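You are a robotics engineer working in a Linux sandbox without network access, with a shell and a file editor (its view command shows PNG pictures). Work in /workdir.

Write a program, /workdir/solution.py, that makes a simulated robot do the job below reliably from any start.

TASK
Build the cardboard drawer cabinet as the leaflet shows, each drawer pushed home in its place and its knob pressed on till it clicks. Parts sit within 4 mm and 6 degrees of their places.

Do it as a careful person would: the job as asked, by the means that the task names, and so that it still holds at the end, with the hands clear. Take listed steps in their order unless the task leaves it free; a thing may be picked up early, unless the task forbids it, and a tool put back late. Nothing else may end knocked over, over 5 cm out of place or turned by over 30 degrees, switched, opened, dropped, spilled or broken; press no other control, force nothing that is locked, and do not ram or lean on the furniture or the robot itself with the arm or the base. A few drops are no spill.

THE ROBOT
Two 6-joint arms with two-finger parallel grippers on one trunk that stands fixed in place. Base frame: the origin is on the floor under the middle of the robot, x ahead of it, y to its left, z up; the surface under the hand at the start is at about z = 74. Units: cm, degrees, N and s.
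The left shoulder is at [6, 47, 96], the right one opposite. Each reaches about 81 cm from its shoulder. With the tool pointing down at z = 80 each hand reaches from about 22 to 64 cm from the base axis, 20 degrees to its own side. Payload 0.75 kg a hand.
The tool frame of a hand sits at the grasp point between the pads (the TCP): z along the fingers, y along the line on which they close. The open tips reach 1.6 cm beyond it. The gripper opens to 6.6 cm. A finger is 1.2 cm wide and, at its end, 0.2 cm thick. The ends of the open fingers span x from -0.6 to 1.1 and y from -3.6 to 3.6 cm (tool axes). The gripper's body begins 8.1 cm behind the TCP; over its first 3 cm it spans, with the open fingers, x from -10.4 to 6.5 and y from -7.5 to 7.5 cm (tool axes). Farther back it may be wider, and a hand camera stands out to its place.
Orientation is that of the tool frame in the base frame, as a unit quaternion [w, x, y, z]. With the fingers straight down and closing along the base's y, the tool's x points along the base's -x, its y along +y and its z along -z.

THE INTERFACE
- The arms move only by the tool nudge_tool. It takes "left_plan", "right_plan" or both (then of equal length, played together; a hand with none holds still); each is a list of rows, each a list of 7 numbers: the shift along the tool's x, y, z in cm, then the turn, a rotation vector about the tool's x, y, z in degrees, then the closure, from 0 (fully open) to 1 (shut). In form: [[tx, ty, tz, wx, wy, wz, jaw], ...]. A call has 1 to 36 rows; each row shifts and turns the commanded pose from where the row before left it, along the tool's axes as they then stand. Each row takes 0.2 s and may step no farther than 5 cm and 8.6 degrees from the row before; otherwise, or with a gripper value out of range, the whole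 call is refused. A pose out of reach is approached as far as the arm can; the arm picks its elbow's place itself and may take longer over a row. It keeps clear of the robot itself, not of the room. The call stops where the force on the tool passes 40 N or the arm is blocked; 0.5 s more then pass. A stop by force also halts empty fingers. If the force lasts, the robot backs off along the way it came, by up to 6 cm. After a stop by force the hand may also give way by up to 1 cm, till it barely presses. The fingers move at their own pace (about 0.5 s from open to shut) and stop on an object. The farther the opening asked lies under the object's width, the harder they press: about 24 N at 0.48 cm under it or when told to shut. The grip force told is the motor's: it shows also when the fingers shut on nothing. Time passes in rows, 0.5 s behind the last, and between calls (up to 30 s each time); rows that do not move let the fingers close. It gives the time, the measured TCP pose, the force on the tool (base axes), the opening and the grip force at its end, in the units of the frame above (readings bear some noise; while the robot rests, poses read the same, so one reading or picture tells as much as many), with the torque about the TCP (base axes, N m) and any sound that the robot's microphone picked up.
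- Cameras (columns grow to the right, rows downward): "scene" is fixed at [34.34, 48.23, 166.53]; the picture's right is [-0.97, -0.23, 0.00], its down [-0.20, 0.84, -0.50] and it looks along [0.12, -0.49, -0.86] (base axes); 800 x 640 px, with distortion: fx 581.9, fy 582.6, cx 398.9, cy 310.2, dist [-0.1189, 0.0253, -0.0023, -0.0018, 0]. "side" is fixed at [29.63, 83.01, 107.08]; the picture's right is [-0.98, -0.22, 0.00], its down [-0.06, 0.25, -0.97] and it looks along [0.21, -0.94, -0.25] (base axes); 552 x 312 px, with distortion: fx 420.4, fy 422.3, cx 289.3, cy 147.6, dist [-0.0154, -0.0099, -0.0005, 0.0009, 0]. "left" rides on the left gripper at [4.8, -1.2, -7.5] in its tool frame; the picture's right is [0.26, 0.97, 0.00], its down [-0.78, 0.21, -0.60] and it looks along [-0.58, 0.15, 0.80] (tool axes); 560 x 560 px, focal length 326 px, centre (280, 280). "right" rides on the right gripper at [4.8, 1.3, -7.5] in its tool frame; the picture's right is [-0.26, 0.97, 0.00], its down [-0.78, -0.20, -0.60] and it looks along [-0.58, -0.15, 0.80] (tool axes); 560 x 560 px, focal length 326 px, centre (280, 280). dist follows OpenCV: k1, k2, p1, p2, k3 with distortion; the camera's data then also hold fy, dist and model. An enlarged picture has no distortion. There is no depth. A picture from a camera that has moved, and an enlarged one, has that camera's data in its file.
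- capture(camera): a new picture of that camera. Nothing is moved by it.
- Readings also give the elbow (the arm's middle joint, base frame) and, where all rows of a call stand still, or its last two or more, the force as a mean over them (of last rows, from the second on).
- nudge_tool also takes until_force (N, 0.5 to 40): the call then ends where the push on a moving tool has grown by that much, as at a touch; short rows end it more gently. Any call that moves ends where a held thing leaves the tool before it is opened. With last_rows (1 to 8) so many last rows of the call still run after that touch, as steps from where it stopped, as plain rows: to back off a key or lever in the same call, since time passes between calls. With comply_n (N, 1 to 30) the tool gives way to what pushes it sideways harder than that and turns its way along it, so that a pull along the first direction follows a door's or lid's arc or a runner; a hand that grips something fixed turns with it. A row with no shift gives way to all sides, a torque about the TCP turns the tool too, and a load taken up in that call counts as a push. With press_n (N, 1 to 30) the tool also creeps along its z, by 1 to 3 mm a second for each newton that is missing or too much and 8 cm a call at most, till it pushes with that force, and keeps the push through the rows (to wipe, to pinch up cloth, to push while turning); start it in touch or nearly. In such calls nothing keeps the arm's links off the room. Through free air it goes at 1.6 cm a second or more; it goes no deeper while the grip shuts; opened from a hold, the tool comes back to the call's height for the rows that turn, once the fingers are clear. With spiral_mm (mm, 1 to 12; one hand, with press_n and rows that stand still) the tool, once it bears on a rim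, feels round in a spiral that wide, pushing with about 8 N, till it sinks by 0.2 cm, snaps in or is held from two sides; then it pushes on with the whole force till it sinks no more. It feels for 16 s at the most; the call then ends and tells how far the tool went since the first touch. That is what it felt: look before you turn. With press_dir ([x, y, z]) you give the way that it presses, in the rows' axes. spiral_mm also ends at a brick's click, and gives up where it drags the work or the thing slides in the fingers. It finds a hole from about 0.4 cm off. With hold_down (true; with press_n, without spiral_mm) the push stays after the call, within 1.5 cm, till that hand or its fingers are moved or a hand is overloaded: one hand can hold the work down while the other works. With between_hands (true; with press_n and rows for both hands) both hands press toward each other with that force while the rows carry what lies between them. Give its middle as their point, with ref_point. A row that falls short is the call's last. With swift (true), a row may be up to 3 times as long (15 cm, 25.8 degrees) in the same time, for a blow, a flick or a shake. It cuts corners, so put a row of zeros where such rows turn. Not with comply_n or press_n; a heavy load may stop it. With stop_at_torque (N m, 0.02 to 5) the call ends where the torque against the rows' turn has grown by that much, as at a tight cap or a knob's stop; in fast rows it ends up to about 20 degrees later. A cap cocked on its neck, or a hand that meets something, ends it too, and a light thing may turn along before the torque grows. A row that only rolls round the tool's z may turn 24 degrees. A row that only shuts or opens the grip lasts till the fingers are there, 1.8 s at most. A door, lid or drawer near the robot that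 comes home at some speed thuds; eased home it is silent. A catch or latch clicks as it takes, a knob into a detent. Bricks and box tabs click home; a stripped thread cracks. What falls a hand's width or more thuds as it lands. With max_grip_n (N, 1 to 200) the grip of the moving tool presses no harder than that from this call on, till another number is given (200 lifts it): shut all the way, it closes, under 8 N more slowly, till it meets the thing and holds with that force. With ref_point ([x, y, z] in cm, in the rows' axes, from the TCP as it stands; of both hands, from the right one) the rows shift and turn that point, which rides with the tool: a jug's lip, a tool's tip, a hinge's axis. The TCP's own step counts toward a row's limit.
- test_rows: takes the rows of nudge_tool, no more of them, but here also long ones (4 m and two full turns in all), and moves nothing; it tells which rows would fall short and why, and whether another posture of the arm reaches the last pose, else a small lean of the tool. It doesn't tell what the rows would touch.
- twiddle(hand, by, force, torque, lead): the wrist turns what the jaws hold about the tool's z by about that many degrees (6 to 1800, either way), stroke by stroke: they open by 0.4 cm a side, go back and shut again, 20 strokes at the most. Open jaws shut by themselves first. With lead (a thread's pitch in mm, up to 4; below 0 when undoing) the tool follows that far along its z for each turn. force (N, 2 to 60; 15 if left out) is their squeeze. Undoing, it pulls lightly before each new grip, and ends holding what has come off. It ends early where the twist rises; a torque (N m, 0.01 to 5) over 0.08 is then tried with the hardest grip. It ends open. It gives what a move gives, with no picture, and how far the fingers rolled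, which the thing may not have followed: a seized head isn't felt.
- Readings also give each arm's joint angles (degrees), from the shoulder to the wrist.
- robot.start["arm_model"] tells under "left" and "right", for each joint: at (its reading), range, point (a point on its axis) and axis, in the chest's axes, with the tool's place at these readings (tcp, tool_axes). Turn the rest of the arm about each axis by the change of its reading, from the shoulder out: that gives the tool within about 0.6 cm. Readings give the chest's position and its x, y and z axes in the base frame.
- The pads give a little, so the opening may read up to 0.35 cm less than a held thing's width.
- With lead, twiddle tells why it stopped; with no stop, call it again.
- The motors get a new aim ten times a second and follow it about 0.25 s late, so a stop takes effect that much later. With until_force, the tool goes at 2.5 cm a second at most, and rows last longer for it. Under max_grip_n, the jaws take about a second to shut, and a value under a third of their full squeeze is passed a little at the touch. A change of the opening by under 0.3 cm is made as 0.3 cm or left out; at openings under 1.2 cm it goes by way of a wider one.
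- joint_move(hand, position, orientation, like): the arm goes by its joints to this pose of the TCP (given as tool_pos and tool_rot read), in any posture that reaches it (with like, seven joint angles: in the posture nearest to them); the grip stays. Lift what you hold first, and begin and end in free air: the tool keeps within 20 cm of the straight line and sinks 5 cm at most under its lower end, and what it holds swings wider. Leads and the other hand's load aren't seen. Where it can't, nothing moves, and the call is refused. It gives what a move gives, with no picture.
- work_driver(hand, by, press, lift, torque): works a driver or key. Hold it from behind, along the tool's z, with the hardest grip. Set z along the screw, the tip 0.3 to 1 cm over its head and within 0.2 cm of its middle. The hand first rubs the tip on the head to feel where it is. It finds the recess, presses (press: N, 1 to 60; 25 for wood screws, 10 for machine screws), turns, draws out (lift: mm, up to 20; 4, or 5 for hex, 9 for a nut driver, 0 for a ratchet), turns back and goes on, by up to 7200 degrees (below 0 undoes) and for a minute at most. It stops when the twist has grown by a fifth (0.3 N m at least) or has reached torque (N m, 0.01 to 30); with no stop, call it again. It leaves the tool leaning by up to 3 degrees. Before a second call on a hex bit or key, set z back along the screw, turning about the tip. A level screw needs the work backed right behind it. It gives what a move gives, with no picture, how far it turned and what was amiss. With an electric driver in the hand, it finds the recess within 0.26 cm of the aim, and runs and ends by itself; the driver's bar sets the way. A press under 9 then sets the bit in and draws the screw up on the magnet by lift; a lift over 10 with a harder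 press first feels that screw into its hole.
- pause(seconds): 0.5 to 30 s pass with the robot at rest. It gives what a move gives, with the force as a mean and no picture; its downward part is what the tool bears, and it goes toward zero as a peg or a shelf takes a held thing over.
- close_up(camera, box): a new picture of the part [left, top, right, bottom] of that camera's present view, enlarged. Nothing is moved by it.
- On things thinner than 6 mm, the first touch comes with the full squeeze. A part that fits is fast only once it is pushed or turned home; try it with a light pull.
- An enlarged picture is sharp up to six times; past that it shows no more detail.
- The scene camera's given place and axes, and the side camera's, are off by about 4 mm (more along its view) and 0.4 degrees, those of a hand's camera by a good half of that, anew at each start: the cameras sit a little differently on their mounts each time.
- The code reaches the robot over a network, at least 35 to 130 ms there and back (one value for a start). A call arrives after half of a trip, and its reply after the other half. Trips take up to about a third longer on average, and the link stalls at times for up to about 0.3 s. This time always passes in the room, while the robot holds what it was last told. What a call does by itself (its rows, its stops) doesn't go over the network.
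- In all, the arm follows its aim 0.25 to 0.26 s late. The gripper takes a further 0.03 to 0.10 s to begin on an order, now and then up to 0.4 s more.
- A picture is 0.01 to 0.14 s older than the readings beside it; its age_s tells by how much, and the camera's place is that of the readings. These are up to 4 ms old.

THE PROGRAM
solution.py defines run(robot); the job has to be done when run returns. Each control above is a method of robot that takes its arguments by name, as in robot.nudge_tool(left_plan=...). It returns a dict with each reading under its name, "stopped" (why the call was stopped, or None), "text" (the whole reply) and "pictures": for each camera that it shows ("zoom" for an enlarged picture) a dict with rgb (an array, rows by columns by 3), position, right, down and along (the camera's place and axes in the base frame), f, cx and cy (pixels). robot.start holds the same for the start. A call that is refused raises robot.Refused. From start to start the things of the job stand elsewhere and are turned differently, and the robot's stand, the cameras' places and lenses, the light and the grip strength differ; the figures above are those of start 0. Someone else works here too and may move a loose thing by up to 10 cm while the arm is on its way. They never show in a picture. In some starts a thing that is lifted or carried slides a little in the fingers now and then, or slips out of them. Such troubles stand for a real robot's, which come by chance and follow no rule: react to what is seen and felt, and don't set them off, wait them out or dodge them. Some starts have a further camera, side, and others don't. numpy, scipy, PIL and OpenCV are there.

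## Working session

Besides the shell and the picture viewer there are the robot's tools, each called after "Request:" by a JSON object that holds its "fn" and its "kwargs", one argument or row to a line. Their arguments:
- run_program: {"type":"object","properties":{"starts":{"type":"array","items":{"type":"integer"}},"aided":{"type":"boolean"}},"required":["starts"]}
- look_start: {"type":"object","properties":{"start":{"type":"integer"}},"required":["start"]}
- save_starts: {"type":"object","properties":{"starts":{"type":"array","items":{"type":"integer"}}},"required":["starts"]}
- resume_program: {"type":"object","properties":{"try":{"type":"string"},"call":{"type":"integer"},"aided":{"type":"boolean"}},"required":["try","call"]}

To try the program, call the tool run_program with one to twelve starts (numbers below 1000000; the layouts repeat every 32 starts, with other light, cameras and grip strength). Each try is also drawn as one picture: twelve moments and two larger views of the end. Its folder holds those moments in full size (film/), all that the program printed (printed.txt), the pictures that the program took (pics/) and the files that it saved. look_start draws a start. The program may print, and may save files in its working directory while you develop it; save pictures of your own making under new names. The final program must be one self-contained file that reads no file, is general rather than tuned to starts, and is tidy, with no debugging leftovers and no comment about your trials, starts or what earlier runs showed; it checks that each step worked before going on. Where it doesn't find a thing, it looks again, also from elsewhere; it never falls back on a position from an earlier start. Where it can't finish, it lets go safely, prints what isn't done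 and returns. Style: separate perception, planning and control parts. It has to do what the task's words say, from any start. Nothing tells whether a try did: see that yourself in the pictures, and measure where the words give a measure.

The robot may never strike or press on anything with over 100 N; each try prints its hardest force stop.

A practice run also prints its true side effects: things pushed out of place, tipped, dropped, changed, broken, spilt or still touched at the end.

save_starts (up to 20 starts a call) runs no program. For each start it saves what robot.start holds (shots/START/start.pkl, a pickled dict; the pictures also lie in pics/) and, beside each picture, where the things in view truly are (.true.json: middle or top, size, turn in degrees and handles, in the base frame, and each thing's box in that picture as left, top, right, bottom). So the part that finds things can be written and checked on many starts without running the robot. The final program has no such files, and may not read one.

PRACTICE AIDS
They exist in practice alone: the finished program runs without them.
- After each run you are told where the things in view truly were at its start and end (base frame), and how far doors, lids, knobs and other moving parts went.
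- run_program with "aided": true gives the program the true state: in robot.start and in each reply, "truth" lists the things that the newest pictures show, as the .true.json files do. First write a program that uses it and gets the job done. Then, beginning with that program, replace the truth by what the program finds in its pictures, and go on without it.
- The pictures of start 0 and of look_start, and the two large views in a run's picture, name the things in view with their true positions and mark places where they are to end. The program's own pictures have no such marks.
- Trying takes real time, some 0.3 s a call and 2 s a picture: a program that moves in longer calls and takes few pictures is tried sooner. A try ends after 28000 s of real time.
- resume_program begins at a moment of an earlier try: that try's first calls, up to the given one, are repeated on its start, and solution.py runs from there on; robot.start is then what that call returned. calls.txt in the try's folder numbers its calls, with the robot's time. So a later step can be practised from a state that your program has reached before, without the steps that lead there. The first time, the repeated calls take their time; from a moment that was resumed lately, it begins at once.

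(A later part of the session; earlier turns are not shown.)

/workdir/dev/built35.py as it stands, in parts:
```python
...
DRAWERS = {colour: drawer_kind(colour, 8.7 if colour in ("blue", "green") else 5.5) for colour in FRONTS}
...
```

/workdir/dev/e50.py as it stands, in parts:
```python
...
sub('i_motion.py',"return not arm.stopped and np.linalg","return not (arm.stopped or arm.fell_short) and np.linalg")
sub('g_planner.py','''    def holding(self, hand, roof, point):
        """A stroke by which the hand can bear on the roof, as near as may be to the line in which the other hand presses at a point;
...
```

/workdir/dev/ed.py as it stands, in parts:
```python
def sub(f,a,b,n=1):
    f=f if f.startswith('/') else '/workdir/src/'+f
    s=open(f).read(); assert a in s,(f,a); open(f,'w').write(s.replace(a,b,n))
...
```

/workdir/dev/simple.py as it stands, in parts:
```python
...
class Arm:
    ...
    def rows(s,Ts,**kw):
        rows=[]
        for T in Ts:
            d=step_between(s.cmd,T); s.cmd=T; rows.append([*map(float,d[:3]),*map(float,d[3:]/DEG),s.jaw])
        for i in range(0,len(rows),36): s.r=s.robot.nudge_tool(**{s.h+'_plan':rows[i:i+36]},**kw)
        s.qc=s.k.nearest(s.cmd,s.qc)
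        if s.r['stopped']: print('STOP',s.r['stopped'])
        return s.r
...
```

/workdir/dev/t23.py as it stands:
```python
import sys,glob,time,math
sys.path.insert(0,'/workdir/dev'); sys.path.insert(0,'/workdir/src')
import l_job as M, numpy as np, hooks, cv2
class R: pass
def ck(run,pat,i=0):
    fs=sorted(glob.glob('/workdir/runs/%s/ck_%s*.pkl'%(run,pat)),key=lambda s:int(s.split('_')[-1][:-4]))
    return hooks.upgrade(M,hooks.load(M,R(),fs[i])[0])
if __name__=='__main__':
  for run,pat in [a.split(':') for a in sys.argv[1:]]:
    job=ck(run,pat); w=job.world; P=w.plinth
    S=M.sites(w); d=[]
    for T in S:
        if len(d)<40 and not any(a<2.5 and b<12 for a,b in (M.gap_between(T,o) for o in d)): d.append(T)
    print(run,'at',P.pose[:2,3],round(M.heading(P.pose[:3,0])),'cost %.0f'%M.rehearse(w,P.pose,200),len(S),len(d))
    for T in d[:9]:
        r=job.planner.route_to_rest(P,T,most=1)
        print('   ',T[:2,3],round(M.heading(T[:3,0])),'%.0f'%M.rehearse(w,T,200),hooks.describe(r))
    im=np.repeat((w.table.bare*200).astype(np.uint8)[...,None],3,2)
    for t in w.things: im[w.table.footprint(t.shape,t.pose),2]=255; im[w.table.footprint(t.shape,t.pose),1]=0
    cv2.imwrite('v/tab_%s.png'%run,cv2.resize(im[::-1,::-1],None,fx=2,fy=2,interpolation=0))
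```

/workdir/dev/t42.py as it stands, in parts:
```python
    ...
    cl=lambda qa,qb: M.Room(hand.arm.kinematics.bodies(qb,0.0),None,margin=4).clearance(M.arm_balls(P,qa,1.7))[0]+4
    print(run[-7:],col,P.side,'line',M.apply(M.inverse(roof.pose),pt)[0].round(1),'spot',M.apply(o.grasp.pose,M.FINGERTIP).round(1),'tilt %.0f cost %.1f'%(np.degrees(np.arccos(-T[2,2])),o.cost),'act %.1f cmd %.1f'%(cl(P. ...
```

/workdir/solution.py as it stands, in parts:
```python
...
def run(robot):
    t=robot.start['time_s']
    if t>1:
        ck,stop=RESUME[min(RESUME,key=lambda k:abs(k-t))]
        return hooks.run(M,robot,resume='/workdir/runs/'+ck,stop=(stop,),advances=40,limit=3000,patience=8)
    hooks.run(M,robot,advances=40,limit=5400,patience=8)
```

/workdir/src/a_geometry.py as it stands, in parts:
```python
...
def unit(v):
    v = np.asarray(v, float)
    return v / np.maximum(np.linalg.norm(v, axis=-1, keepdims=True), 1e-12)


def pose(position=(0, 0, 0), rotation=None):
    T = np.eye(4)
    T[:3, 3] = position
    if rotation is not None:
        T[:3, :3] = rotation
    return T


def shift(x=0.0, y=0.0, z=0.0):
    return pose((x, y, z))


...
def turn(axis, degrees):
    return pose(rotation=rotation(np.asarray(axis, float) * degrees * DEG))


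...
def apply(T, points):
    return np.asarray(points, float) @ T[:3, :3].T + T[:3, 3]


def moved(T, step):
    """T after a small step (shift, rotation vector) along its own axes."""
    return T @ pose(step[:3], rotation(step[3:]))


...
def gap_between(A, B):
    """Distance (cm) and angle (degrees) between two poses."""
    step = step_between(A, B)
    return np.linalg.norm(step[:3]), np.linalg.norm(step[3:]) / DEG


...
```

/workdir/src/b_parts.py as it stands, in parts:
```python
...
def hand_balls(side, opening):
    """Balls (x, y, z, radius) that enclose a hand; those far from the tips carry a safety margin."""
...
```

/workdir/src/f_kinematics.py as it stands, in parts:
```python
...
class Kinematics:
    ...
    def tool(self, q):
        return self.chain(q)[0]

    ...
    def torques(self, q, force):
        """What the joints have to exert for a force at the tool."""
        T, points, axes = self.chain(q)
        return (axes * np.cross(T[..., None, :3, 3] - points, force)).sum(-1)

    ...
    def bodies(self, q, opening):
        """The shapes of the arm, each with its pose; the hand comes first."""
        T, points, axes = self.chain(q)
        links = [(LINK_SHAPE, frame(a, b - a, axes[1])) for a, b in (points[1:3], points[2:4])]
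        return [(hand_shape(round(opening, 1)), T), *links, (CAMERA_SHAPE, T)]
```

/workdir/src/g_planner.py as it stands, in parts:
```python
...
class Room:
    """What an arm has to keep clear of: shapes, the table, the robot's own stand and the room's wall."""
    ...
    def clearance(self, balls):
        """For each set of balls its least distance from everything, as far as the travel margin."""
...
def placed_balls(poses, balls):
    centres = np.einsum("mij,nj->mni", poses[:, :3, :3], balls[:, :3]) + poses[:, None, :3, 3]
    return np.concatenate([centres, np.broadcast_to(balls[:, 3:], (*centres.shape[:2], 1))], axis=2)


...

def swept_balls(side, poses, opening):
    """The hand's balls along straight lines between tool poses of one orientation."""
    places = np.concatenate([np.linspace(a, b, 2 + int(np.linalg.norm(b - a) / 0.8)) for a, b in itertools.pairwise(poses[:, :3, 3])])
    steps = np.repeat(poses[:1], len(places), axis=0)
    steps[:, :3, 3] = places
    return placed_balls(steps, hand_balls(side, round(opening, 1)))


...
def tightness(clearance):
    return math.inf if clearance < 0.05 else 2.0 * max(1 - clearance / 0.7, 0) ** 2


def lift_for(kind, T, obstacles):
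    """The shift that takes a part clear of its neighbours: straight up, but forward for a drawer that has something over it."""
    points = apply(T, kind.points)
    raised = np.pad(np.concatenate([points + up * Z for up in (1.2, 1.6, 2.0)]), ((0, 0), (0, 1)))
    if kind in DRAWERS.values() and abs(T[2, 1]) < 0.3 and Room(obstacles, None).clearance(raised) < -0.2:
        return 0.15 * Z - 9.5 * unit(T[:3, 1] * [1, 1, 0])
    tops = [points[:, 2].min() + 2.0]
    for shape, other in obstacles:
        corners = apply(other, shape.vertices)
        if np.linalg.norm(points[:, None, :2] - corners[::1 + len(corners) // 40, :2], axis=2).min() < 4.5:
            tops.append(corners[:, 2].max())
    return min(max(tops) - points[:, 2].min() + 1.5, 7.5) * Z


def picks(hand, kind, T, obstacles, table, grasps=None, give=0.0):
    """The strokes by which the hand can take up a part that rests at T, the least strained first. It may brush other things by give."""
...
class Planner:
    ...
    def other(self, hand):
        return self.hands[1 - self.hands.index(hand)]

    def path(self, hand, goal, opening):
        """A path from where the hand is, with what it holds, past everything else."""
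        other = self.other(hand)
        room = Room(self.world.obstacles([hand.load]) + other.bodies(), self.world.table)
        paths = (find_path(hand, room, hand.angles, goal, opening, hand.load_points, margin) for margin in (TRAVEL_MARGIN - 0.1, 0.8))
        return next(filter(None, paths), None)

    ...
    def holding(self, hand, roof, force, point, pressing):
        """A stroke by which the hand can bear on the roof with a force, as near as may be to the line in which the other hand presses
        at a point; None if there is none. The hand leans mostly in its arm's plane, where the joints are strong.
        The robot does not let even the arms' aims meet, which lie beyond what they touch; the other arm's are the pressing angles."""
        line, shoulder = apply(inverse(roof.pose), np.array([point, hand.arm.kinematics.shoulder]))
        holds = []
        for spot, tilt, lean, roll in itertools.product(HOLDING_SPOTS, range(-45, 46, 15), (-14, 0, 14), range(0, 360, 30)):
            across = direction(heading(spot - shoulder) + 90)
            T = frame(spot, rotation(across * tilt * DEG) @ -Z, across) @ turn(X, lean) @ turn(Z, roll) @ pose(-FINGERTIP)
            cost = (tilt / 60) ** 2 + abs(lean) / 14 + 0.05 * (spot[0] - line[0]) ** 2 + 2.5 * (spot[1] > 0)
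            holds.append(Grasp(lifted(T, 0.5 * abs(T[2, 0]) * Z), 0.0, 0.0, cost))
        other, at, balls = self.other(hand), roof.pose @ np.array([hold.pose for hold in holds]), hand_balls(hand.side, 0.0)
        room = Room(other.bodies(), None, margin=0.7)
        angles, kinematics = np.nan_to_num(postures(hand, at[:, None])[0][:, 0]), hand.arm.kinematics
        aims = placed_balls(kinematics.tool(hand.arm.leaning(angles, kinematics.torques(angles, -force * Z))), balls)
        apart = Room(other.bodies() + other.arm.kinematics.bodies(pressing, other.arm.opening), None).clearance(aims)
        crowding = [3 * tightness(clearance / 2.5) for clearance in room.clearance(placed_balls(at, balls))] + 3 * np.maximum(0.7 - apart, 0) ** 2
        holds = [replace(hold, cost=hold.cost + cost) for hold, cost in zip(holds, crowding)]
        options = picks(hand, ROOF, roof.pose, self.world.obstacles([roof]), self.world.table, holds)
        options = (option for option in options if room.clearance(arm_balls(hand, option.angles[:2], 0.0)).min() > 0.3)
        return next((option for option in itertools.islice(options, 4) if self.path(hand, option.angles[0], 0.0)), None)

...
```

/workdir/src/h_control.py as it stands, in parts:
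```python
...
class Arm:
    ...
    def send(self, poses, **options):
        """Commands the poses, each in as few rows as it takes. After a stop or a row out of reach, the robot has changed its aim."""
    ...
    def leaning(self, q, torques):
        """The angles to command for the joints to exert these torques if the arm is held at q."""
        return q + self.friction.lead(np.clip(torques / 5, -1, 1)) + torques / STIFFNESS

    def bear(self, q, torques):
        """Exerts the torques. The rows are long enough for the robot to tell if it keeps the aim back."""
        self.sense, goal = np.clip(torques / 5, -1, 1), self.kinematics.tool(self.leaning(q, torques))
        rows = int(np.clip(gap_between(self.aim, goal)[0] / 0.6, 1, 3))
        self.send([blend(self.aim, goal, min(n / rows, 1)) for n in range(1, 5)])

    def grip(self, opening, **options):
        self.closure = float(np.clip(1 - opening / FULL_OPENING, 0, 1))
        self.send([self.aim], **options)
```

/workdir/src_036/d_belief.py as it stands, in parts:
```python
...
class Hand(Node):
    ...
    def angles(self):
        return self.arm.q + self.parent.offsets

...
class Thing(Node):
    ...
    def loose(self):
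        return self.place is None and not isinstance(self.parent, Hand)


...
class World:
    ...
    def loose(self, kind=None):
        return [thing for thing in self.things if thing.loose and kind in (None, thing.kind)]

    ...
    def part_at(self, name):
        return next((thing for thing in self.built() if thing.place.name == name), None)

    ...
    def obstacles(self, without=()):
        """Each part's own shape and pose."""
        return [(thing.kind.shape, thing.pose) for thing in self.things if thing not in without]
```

```bash
cd /workdir; python - <<'EOF'
import sys; sys.path.insert(0,'dev')
from ed import *
sub('g_planner.py','''        aims = placed_balls(kinematics.tool(hand.arm.leaning(angles, kinematics.torques(angles, -force * Z))), balls)
        apart = Room(other.bodies() + other.arm.kinematics.bodies(pressing, other.arm.opening), None).clearance(aims)
        crowding = [3 * tightness(clearance / 2.5) for clearance in room.clearance(placed_balls(at, balls))] + 3 * np.maximum(0.7 - apart, 0) ** 2
''','''        aims, pressing = kinematics.tool(hand.arm.leaning(angles, kinematics.torques(angles, -force * Z))), other.arm.kinematics.tool([pressing])
        apart = np.minimum(wrist_clearance(hand.side, aims, pressing), wrist_clearance(other.side, pressing, aims))
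        crowding = [3 * tightness(clearance / 2.5) for clearance in room.clearance(placed_balls(at, balls))] + 3 * np.maximum(1.4 - apart, 0) ** 2
''')
sub('g_planner.py','''def swept_balls(''','''def wrist_clearance(side, poses, others):
    """How far a hand at the poses stays out of the room that the robot keeps free round the wrist of the other hand, at the others."""
    balls, wrists = placed_balls(poses, hand_balls(side, 1.0)), (others @ shift(z=-17))[:, None, :3, 3]
    return (np.linalg.norm(balls[..., :3] - wrists, axis=-1) - balls[..., 3]).min(-1) - 4.3


def swept_balls(''')
sub('g_planner.py','''        The robot does not let even the arms' aims meet, which lie beyond what they touch; the other arm's are the pressing angles."""''','''        The robot keeps the arms' aims apart, which lie beyond what they touch; the other arm's aim is at the pressing angles."""''')
EOF
cd dev; python - <<'EOF'
s=open('t42.py').read()
s=s.replace("cl(pressing,hq))","M.wrist_clearance(hand.side,hand.arm.kinematics.tool([hq]),P.arm.kinematics.tool([pressing]))[0])")
open('t42.py','w').write(s)
EOF
(OMP_NUM_THREADS=1 python t42.py 036_start9 036_start24  > /tmp/a.txt 2>&1 &); OMP_NUM_THREADS=1 python t42.py 036_start25 036_start47 036_start48 031_start5  | cut -c1-100; sleep 3; cut -c1-100 /tmp/a.txt; cat ../solution.py | head -3; cat build.py
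```

```text
start25 blue right line -5.0 spot [-6.4 -3.6  0.8] tilt 30 cost 0.4 act 3.2 cmd 5.9 0.7s lead [-1.  
start47 blue left line -4.8 spot [-3.2 -3.6  0.8] tilt 30 cost 0.5 act 3.4 cmd 5.5 0.6s lead [-1.2 -
start47 green right line 4.7 spot [ 0.  -3.6  0.9] tilt 33 cost 2.4 act 2.7 cmd 3.9 0.6s lead [-0.9 
start47 red right line -6.0 spot [-6.4 -3.6  0.7] tilt 18 cost 1.7 act 2.2 cmd 2.3 0.6s lead [-0.6  
start48 blue left line -4.9 spot [-6.4 -3.6  0.8] tilt 30 cost 0.4 act 2.2 cmd 2.9 0.6s lead [-1.6 -
start48 green right line 4.8 spot [ 3.2 -3.6  0.8] tilt 30 cost 0.4 act 3.9 cmd 5.4 0.6s lead [-1.3 
start48 red left line -6.5 spot [-6.4 -3.6  0.8] tilt 30 cost 0.6 act 1.8 cmd 3.9 0.7s lead [-0.7 -1
start48 yellow right line 0.1 spot [-3.2 -3.6  0.7] tilt 15 cost 0.7 act 2.9 cmd 4.0 0.7s lead [-1.4
start48 white right line 6.6 spot [ 3.2 -3.6  0.8] tilt 30 cost 1.1 act 1.5 cmd 5.8 0.7s lead [-1.4 
_start5 blue left line -4.8 spot [-3.2 -3.6  0.8] tilt 20 cost 1.3 act 3.6 cmd 5.7 0.7s lead [-0.6 -
_start5 green right line 4.7 spot [-3.2 -3.6  0.6] tilt 16 cost 3.4 act 1.1 cmd 5.3 0.6s lead [-0.6 
_start9 blue left line -4.7 spot [-3.2 -3.6  0.8] tilt 30 cost 0.5 act 3.3 cmd 5.6 0.7s lead [-0.7 -
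_start9 green right line 4.9 spot [ 3.2 -3.6  0.8] tilt 30 cost 0.4 act 3.6 cmd 5.8 0.6s lead [-0.9 
_start9 red left line -6.0 spot [-3.2 -3.6  0.7] tilt 15 cost 1.3 act 2.3 cmd 6.4 0.7s lead [-0.5 -1
_start9 yellow right line 0.0 spot [-3.2 -3.6  0.7] tilt 15 cost 0.7 act 2.1 cmd 5.5 0.7s lead [-0.6
_start9 white right line 6.5 spot [ 3.2 -3.6  0.8] tilt 30 cost 1.0 act 1.4 cmd 6.5 0.7s lead [-0.8 
start24 blue right line -4.8 spot [-8.8 -3.6  0.7] tilt 15 cost 1.1 act 2.1 cmd 2.0 0.6s lead [-1.2 
start24 green left line 4.9 spot [ 6.4 -3.6  0.6] tilt 0 cost 0.1 act 2.7 cmd 5.1 0.6s lead [-0.4 -0
start24 red left line -6.5 spot [-6.4 -3.6  0.6] tilt 15 cost 0.3 act 1.9 cmd 7.1 0.7s lead [-0.5 -1
start24 yellow right line -0.1 spot [-3.2 -3.6  0.8] tilt 30 cost 0.9 act 2.1 cmd 2.1 0.7s lead [-1.
start24 white right line 6.4 spot [ 3.2 -3.6  0.8] tilt 29 cost 0.9 act 1.2 cmd 4.7 0.7s lead [-0.9 
import sys
sys.path[:0]=['/workdir/dev']
import built35 as M, hooks
"""joins the modules into one file:  python dev/build.py [target]"""
import sys,re
ORDER='a_geometry b_parts f_kinematics c_edges d_belief e_search e1_search e2_eyes g_planner g2_site h_control i_motion j_scout k_skills k2_fitting l_job'.split()
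head=open('/workdir/dev/head.txt').read()
out=[head.rstrip('\n')]
for m in ORDER:
    t=''.join(l for l in open('/workdir/src/%s.py'%m) if not l.rstrip().endswith('# dev')).strip('\n')
    out.append(t)
text=out[0]+'\n\n'+'\n\n\n'.join(out[1:])+'\n'
open(sys.argv[1] if len(sys.argv)>1 else '/workdir/solution.py','w').write(text)
print(len(text.splitlines()),'lines')
```

```bash
cd /workdir; ls runs/036_start9 | grep -v "^ck_" | head -20; sed -n '1,4p;200,203p' runs/036_start9/calls.txt | cut -c1-300; grep -h "^END" runs/034_*/log.txt runs/036_*/log.txt | tr '\n' ';'; echo; ls runs/036_start9/pics | sed -n 20,23p; cat runs/036_start9/pics/$(ls runs/036_start9/pics | grep json | sed -n 12p) | head -c 600; du -sh runs/036_start9 runs/036_start9/m runs/036_start9/pics; cat dev/head.txt
```

```text
calls.txt
film
film.png
log.txt
m
moves.txt
o
pics
printed.txt
settle.txt
solution.py
1 4.0 s nudge_tool
2 6.7 s nudge_tool
3 6.8 s close_up
4 6.9 s close_up
200 312.1 s capture
201 313.9 s nudge_tool
202 314.9 s nudge_tool
203 316.0 s nudge_tool
END t=405 calls=258 real=1193;END t=1965 calls=1511 real=4267;END t=2048 calls=1508 real=4314;END t=1959 calls=1443 real=4292;END t=2228 calls=1588 real=4738;END t=1820 calls=1415 real=4063;END t=565 calls=324 real=1579;END t=501 calls=306 real=1444;END t=1882 calls=1354 real=4089;END t=1326 calls=624 real=2886;END t=1145 calls=888 real=2719;END t=1927 calls=1379 real=4258;END t=1663 calls=1246 real=3875;END t=1849 calls=1461 real=4191;END t=1854 calls=1387 real=4471;END t=1974 calls=1453 real=4483;END t=1504 calls=1164 real=3813;END t=1890 calls=1484 real=4362;END t=1894 calls=1397 real=4563;END t=1884 calls=1397 real=4287;END t=2256 calls=1679 real=4711;END t=2028 calls=1522 real=4653;END t=532 calls=386 real=1314;END t=2021 calls=1563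 real=4584;
011_left.png
014_left.json
014_left.png
016_left.json
{"position": [52.83, 6.33, 94.0], "right": [-0.9824, -0.1141, 0.1482], "down": [-0.1368, 0.9786, -0.1536], "along": [-0.1275, -0.1713, -0.9769], "f": 326.3, "cx": 280.0, "cy": 280.0, "age_s": 0.019}1.7G	runs/036_start9
"""Builds the cardboard drawer cabinet of the leaflet with two arms.

The file has four layers, each resting on those before it:

  models      poses, the shapes and places of the parts, the arms' kinematics
  perception  edge fitting, a belief over all poses with its doubts, the search for loose parts
  planning    grasps, routes from hand to hand, paths, viewpoints, the site of the cabinet
  control     soft-joint servoing, the skills of picking and fitting, and the job's order
"""
```

```bash
cd /workdir/dev; cat > t55.py <<'EOF'
from t23 import *
job=ck('036_start47','green_knob'); w=job.world; arm=w.hands['right'].arm
calls=[]
class L:
    text=''
    def call(s,control,**k): calls.append(k); return dict(stopped=None,text=s.text)
arm.link=L(); A=arm.aim.copy()
def total(rows):
    T=A.copy()
    for r in rows: T=M.moved(T,np.array(r[:6])*M.ROW_UNITS)
    return T
tq=np.array([-300,0,0,0,0,0.]); arm.bear(arm.q,tq); rows=calls[-1]['right_plan']; print(np.round(rows,2),M.gap_between(total(rows),arm.aim))
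arm.aim=A; arm.link.text='right hand out of reach, approached as far as the arm can: row 2 (row 2: the arm would meet the other arm; short by 0.3 cm and 0.0 degrees)'
arm.bear(arm.q,tq); print(arm.fell_short,arm.adrift,M.gap_between(total(rows[:2]),arm.aim),M.gap_between(total(rows[:1]),arm.aim))
arm.aim=A; arm.link.text=''; calls.clear(); P=[A@M.shift(0.3*i,0,0)@M.turn(M.Z,i) for i in range(50)]+[A]; arm.send(P); print([len(c['right_plan']) for c in calls],M.gap_between(total([r for c in calls for r in c['right_plan']]),A),M.gap_between(arm.aim,A))
calls.clear(); arm.grip(1.0); print(calls)
# way out for a drawer in the cabinet
job=ck('036_start47','blue_knob'); w=job.world
for name in ('white drawer','blue drawer'):
    d=w.part_at(name); T=d.pose@M.shift(y=-2.8); obs=w.obstacles([d])
    print(name,M.lift_for(d.kind,T,obs),[ (s.hand.side,s.grasp.width,round(s.cost,1)) for h in w.hands.values() for s in list(M.picks(h,d.kind,T,obs,w.table))[:2]])
job=ck('036_start47','blue_drawer'); w=job.world
print([M.lift_for(t.kind,t.pose,w.obstacles([t])).round(1).tolist() for t in w.loose()])
EOF
OMP_NUM_THREADS=1 python t55.py; cd ..; python dev/build.py dev/built37.py; python -m pyflakes dev/built37.py 2>&1 | head; rm -rf runs/02[0-9]_*/m runs/03[0-4]_*/m runs/02*/pics runs/03[0-3]_*/pics runs/*/o; df -h . | tail -1
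```

```text
[[ 0.81  1.04  1.1  -1.13  0.18  0.78  0.53]
 [ 0.82  1.01  1.12 -1.13  0.18  0.78  0.53]
 [ 0.83  0.97  1.14 -1.13  0.18  0.78  0.53]
 [ 0.    0.    0.    0.    0.    0.    0.53]] (np.float64(2.2758218034023897e-14), np.float64(9.199144918453083e-16))
(2, 0.3) True (np.float64(0.29999982501881994), np.float64(0.24157829353390078)) (np.float64(1.4144690590679523), np.float64(1.139017402842589))
[36, 20] (np.float64(6.3658294590103e-14), np.float64(1.1225792285727151e-14)) (np.float64(1.464821375527116e-14), np.float64(0.0))
[{'right_plan': [[1.4210854715202004e-14, 0.0, 3.552713678800501e-15, 0.0, 0.0, 0.0, 0.8484848484848485]]}]
white drawer [0.  0.  7.5] [('left', 0.48, np.float64(0.9)), ('left', 0.48, np.float64(1.0)), ('right', 0.48, np.float64(0.6)), ('right', 0.48, np.float64(0.6))]
blue drawer [-9.5  -0.04  0.15] [('left', 0.48, np.float64(0.9)), ('left', 0.48, np.float64(1.1)), ('right', 0.48, np.float64(0.8)), ('right', 0.48, np.float64(1.2))]
[[0.0, 0.0, 7.5], [0.0, 0.0, 3.5], [0.0, 0.0, 7.5], [0.0, 0.0, 7.5], [0.0, 0.0, 7.5], [0.0, 0.0, 7.5], [0.0, 0.0, 7.5], [0.0, 0.0, 7.0], [0.0, 0.0, 7.5], [0.0, 0.0, 3.5], [0.0, 0.0, 3.5]]
3639 lines
python3.13: No module named pyflakes
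/dev/vda        252G   26G   56G  32% /
```

```bash
cd /workdir; python - <<'EOF'
import sys; sys.path.insert(0,'dev')
from ed import *
sub('g_planner.py','''    points = apply(T, kind.points)
    raised = np.pad(np.concatenate([points + up * Z for up in (1.2, 1.6, 2.0)]), ((0, 0), (0, 1)))
    if kind in DRAWERS.values() and abs(T[2, 1]) < 0.3 and Room(obstacles, None).clearance(raised) < -0.2:
        return 0.15 * Z - 9.5 * unit(T[:3, 1] * [1, 1, 0])
''','''    over_rear = np.pad(apply(T, 8 * Y) + np.outer(np.linspace(1, 5, 21), Z), ((0, 0), (0, 1)))
    if kind in DRAWERS.values() and abs(T[2, 1]) < 0.3 and Room(obstacles, None).clearance(over_rear) < 0:
        return 0.15 * Z - 9.5 * unit(T[:3, 1] * [1, 1, 0])
    points = apply(T, kind.points)
''')
EOF
cd dev; OMP_NUM_THREADS=1 python t55.py | tail -3; cd ..; python dev/build.py dev/built37.py; sed -i 's/built35/built37/; s/advances=40,limit=5400/advances=40,limit=4950/' solution.py; cat solution.py | tail -2; cp -r src src_037
```

```text
white drawer [-9.5  -0.05  0.15] [('left', 0.48, np.float64(1.1)), ('left', 0.48, np.float64(1.1)), ('right', 0.48, np.float64(0.7)), ('right', 0.48, np.float64(0.8))]
blue drawer [-9.5  -0.04  0.15] [('left', 0.48, np.float64(0.9)), ('left', 0.48, np.float64(1.1)), ('right', 0.48, np.float64(0.8)), ('right', 0.48, np.float64(1.2))]
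[[0.0, 0.0, 7.5], [0.0, 0.0, 3.5], [0.0, 0.0, 7.5], [0.0, 0.0, 7.5], [0.0, 0.0, 7.5], [0.0, 0.0, 7.5], [0.0, 0.0, 7.5], [0.0, 0.0, 7.0], [0.0, 0.0, 7.5], [0.0, 0.0, 3.5], [0.0, 0.0, 3.5]]
3639 lines
        return hooks.run(M,robot,resume='/workdir/runs/'+ck,stop=(stop,),advances=40,limit=3000,patience=8)
    hooks.run(M,robot,advances=40,limit=4950,patience=8)
```

```bash
cd /workdir; for r in 9 10 24 27 44 48 49; do echo "-- $r: $(grep 'SETBACK' runs/036_start$r/log.txt | sed 's/!! SETBACK the //; s/ call=.*//' | tr '\n' ';' | cut -c1-900)"; done; for r in 25 47 52 31 67; do echo "-- $r: $(grep 'SETBACK' runs/036_start$r/log.txt | head -7 | sed 's/!! SETBACK the //; s/ call=.*//' | tr '\n' ';' | cut -c1-600)"; done; grep -h "STOP" runs/036_*/log.txt | cut -c1-170 | head -20
```

```text
-- 9: 
-- 10: red drawer does not lie as it seemed to t=858;
-- 24: 
-- 27: 
-- 44: red drawer does not go in as it is held t=962;red drawer does not go in as it is held t=1022;
-- 48: knob does not lie as it seemed to t=1379;!! SETBACK there is no way to move the knob t=1436;
-- 49: roof does not go in t=777;blue drawer does not lie as it seemed to t=847;red drawer racks the cabinet t=1138;
-- 25: hand does not stay on the roof t=1469;hand does not stay on the roof t=1514;hand does not stay on the roof t=1564;right arm was stopped: stopped in row 2 (right hand): the force on the tool passed its limit at 40 N (the readings are from after the stop); the commanded pose is now the measured one t=1586;right arm was stopped: stopped in row 12 (right hand): the force on the tool passed its limit at 40 N (the readings are from after the stop); the commanded pose is now the measured one t=1599;knob is not to be seen in the right hand t=1610;hand does not stay on the roof t=1761;
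-- 47: knob is not to be seen in the right hand t=1632;cabinet is not where it was t=1793;cabinet is nowhere to be seen t=1818;cabinet is nowhere to be seen t=1834;cabinet is nowhere to be seen t=1849;cabinet is nowhere to be seen t=1864;cabinet is nowhere to be seen t=1879;
-- 52: white drawer does not sit in its place t=1085;cabinet is not where it was t=1232;right hand does not see the white drawer t=1276;right hand does not see the white drawer t=1286;white drawer does not go in as it is held t=1338;cabinet is not where it was t=1414;!! SETBACK no hand can push the white drawer home t=1500;
-- 31: deck has slipped out of the right hand t=342;deck does not sit in its place t=384;red drawer does not sit in its place t=1041;red drawer does not sit in its place t=1142;red drawer does not sit in its place t=1203;red drawer does not sit in its place t=1264;red drawer does not sit in its place t=1328;
-- 67: wall does not lie as it seemed to t=522;
   t=1586 right STOP stopped in row 2 (right hand): the force on the tool passed its limit at 40 N (the readings are from after the stop); the commanded pose is now the m
   t=1599 right STOP stopped in row 12 (right hand): the force on the tool passed its limit at 40 N (the readings are from after the stop); the commanded pose is now the 
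   t=342 right STOP stopped in row 7 (right hand): the held thing left the tool; the commanded pose is now the measured one 
```

```bash
cd /workdir; cat src/d_belief.py | sed -n 95,302p
```

```text
class Linkage:
    """Where an arm's joints put its tool, given that each of them reads wrong by an unknown angle."""

    def __init__(self, belief, arm):
        self.belief, self.arm, self.columns = belief, arm, belief.enrol(self)
        self.offsets = np.zeros(6)
        belief.restart(self.columns, np.diag(np.array([0.9, 0.6, 0.6, 1.8, 1.0, 3.5]) ** 2) * DEG**2)

    def correct(self, step):
        self.offsets = self.offsets + step

    def locate(self):
        slopes = np.zeros((6, len(self.belief.covariance)))
        slopes[:, self.columns] = self.arm.kinematics.jacobian(self.arm.q + self.offsets)
        return self.pose, slopes

    @property
    def pose(self):
        return self.arm.kinematics.tool(self.arm.q + self.offsets)


class Hand(Node):
    """The true tool frame. Beyond the joints' offsets it wanders a little as the arm moves.
    Under an opening of slack the load is no longer held securely. Barred are postures that the arm would not take."""

    WANDER = spread(0.13, 0.3)

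    def __init__(self, belief, arm):
        super().__init__(belief, Linkage(belief, arm), np.eye(4), self.WANDER)
        self.arm, self.side, self.last = arm, arm.side, arm.q
        self.load, self.grasp, self.slack, self.secure, self.barred = None, None, 0.0, True, []

    def catch_up(self):
        travel, self.last = np.abs(self.arm.q - self.last).sum(), self.arm.q
        kept = math.exp(-travel / (90 * DEG))
        self.local = blend(np.eye(4), self.local, kept)
        self.belief.fade(self.columns, kept, (1 - kept**2) * self.WANDER)
        self.belief.fade(self.parent.columns, 1.0, np.eye(6) * min(travel, 2.0) * (0.015 * DEG) ** 2)

    @property
    def angles(self):
        return self.arm.q + self.parent.offsets

    def reading_for(self, T, like):
        """What the joints have to read for the true tool to be at T."""
        return self.arm.kinematics.nearest(T @ inverse(self.local), like + self.parent.offsets) - self.parent.offsets

    @property
    def load_points(self):
        """Points all over what it holds, in the tool's axes."""
        return () if self.load is None else apply(self.load.local, self.load.kind.points)

    def bodies(self):
        return self.arm.kinematics.bodies(self.angles, self.arm.opening)


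class Thing(Node):
    """A part of the kit. It lies loose, is held (its parent is a hand) or is built in (it has a place, and its parent is what it sits on).
    A firm part is measured as a piece of its parent's shape. Misses are looks in a row, and fumbles are grips, that did not find it.
    Give is how far a hand may brush the surroundings of a part that lies awkwardly."""

    def __init__(self, belief, kind, T, covariance):
        super().__init__(belief, None, T, covariance)
        self.kind, self.shape, self.place, self.firm = kind, kind.shape, None, False
        self.certain, self.slot, self.misses, self.fumbles, self.give = True, None, 0, 0, 0.0

    def shift_by(self, move, added):
        """Takes the thing to lie at a pose that is given in its own axes."""
        self.reset(self.parent, self.local @ move, carried(self.belief.covariance[self.columns, self.columns], move) + added)

    def detach(self, parent, covariance):
        """Leaves the thing where it is, but from now on with another parent."""
        self.reset(parent, self.pose if parent is None else inverse(parent.pose) @ self.pose, covariance)

    @property
    def middle(self):
        return apply(self.pose, self.shape.middle)

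    @property
    def loose(self):
        return self.place is None and not isinstance(self.parent, Hand)


def resting_doubt(kind, T, sideways, yaw, height=0.05, tilt=0.3):
    """The covariance for a part that rests at T."""
    level = pose(apply(T, kind.shape.middle))
    return carried(spread((sideways, sideways, height), (tilt, tilt, yaw)), inverse(level) @ T)


def grip_doubt(thing, slide, swing, skew=0.8):
    """The covariance for a held part: it may slide and swing between the pads, but hardly skew."""
    return carried(spread((slide, 0.04, slide), (skew, swing, skew)), pose(-FINGERTIP) @ thing.local)


def play_of(thing):
    """The covariance for a part in its place: the back can lean in its slot, and the others can slide."""
    if thing.kind is BACK:
        return carried(spread((0.05, 0.02, 0.01), (2.5, 0.03, 0.1)), shift(0, -BACK_LINE, -LOWER_FLOOR) @ thing.local)
    if thing.kind in (DECK, ROOF):
        return spread((0.05, 0.2, 0.02), (0.1, 0.1, 0.2))
    return carried(spread((0.1, 0.25, 0.02), (0.1, 0.1, 1.0)), pose(-thing.shape.middle))


def leeway_of(thing):
    """How far a part may have been pushed in its place; the deck and the roof give way with the back."""
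    return 4 * play_of(thing) + spread((0, 0.7 * (thing.kind in (DECK, ROOF)), 0), 0)


def offset_of(thing):
    """How far a part's middle lies from its place."""
    return ((thing.local - thing.place.pose) @ pose(thing.shape.middle))[:3, 3]


def protrusion(drawer):
    """How far a drawer stands out, together with the part that it sits on."""
    return -offset_of(drawer)[1] - (min(offset_of(drawer.parent)[1], 0) if drawer.parent.place else 0)


class World:
    """All that is believed: hands, cameras, parts and the table."""

    def __init__(self, arms, start):
        self.belief = Belief()
        self.hands = {side: Hand(self.belief, arm) for side, arm in arms.items()}
        self.cameras, self.mounts, self.lenses = {}, {}, {}
        for name, picture in start["pictures"].items():
            view = self.lenses[name] = View(picture, name, [])
            if name in self.hands:
                self.mounts[name] = inverse(arms[name].read) @ view.given
                self.cameras[name] = Node(self.belief, self.hands[name], self.mounts[name], spread((0.17, 0.17, 0.25), 0.3))
            else:
                self.cameras[name] = Node(self.belief, None, view.given, spread((0.45, 0.45, 0.9), 0.45))
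        self.things, self.plinth, self.table = [], None, None
        self.last_seen, self.lost, self.phantoms = {}, [], []

    def add(self, kind, T, covariance):
        self.things.append(Thing(self.belief, kind, T, covariance))
        if kind is PLINTH:
            self.plinth = self.things[-1]
        return self.things[-1]

    def forget(self, thing):
        """Drops a part that is not where it was believed to be. What only looks like it there is a phantom."""
        self.last_seen.setdefault(thing.kind, thing.pose)
        if thing.fumbles > 1:
            self.phantoms.append((thing.shape, thing.pose))
        if isinstance(thing.parent, Hand):
            thing.parent.load = None
        self.things.remove(thing)
        self.lost.append(thing.kind)

    def loose(self, kind=None):
        return [thing for thing in self.things if thing.loose and kind in (None, thing.kind)]

    def held(self):
        return [hand.load for hand in self.hands.values() if hand.load is not None]

    def missing(self):
        """The kinds of all parts whose whereabouts are not known."""
        kinds = [PLINTH] + [place.kind for place in LEAFLET]
        for thing in self.things:
            kinds.remove(thing.kind)
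        return kinds

    def built(self):
        return [thing for thing in self.things if thing.place is not None]

    def frame(self):
        """The parts of the cabinet's frame that can move a little on the plinth."""
        return [thing for thing in self.built() if thing.kind in (BACK, DECK, ROOF)]

    def landmarks(self):
        """Points that move if the cabinet is shoved or racked."""
        corners = apply(self.plinth.pose, np.array([10 * X, -10 * X]))
        return np.vstack([corners, *(thing.middle for thing in self.frame() if thing.kind is not BACK)])

    def racking(self):
        """How far the roof lies off its place."""
        roof = self.part_at("roof")
        return 0.0 if roof is None else np.linalg.norm(offset_of(roof)[:2])

    def part_at(self, name):
        return next((thing for thing in self.built() if thing.place.name == name), None)

    def host_of(self, place):
        return self.plinth if place.host is None else self.part_at(place.host.name)

    def firm_on(self, host):
        return [thing for thing in self.things if thing.firm and thing.parent is host]

    def rebuild(self):
        """Gives each part the shape that it makes with the firm parts on it."""
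        for host in self.things:
            firm = [solid.placed(thing.local) for thing in self.firm_on(host) for solid in thing.shape.solids]
            host.shape = Shape(host.kind.shape.solids + firm) if firm else host.kind.shape

    def jostle(self, things):
        """Allows for the cabinet having been touched: it may have slid, and its frame and these parts may have moved within their play."""
        self.plinth.loosen(resting_doubt(PLINTH, self.plinth.pose, 0.1, 0.5, 0, 0))
        for thing in self.built():
            if thing in self.frame() or thing in things:
                thing.reset(thing.parent, thing.local, play_of(thing))

    def obstacles(self, without=()):
        """Each part's own shape and pose."""
        return [(thing.kind.shape, thing.pose) for thing in self.things if thing not in without]
```

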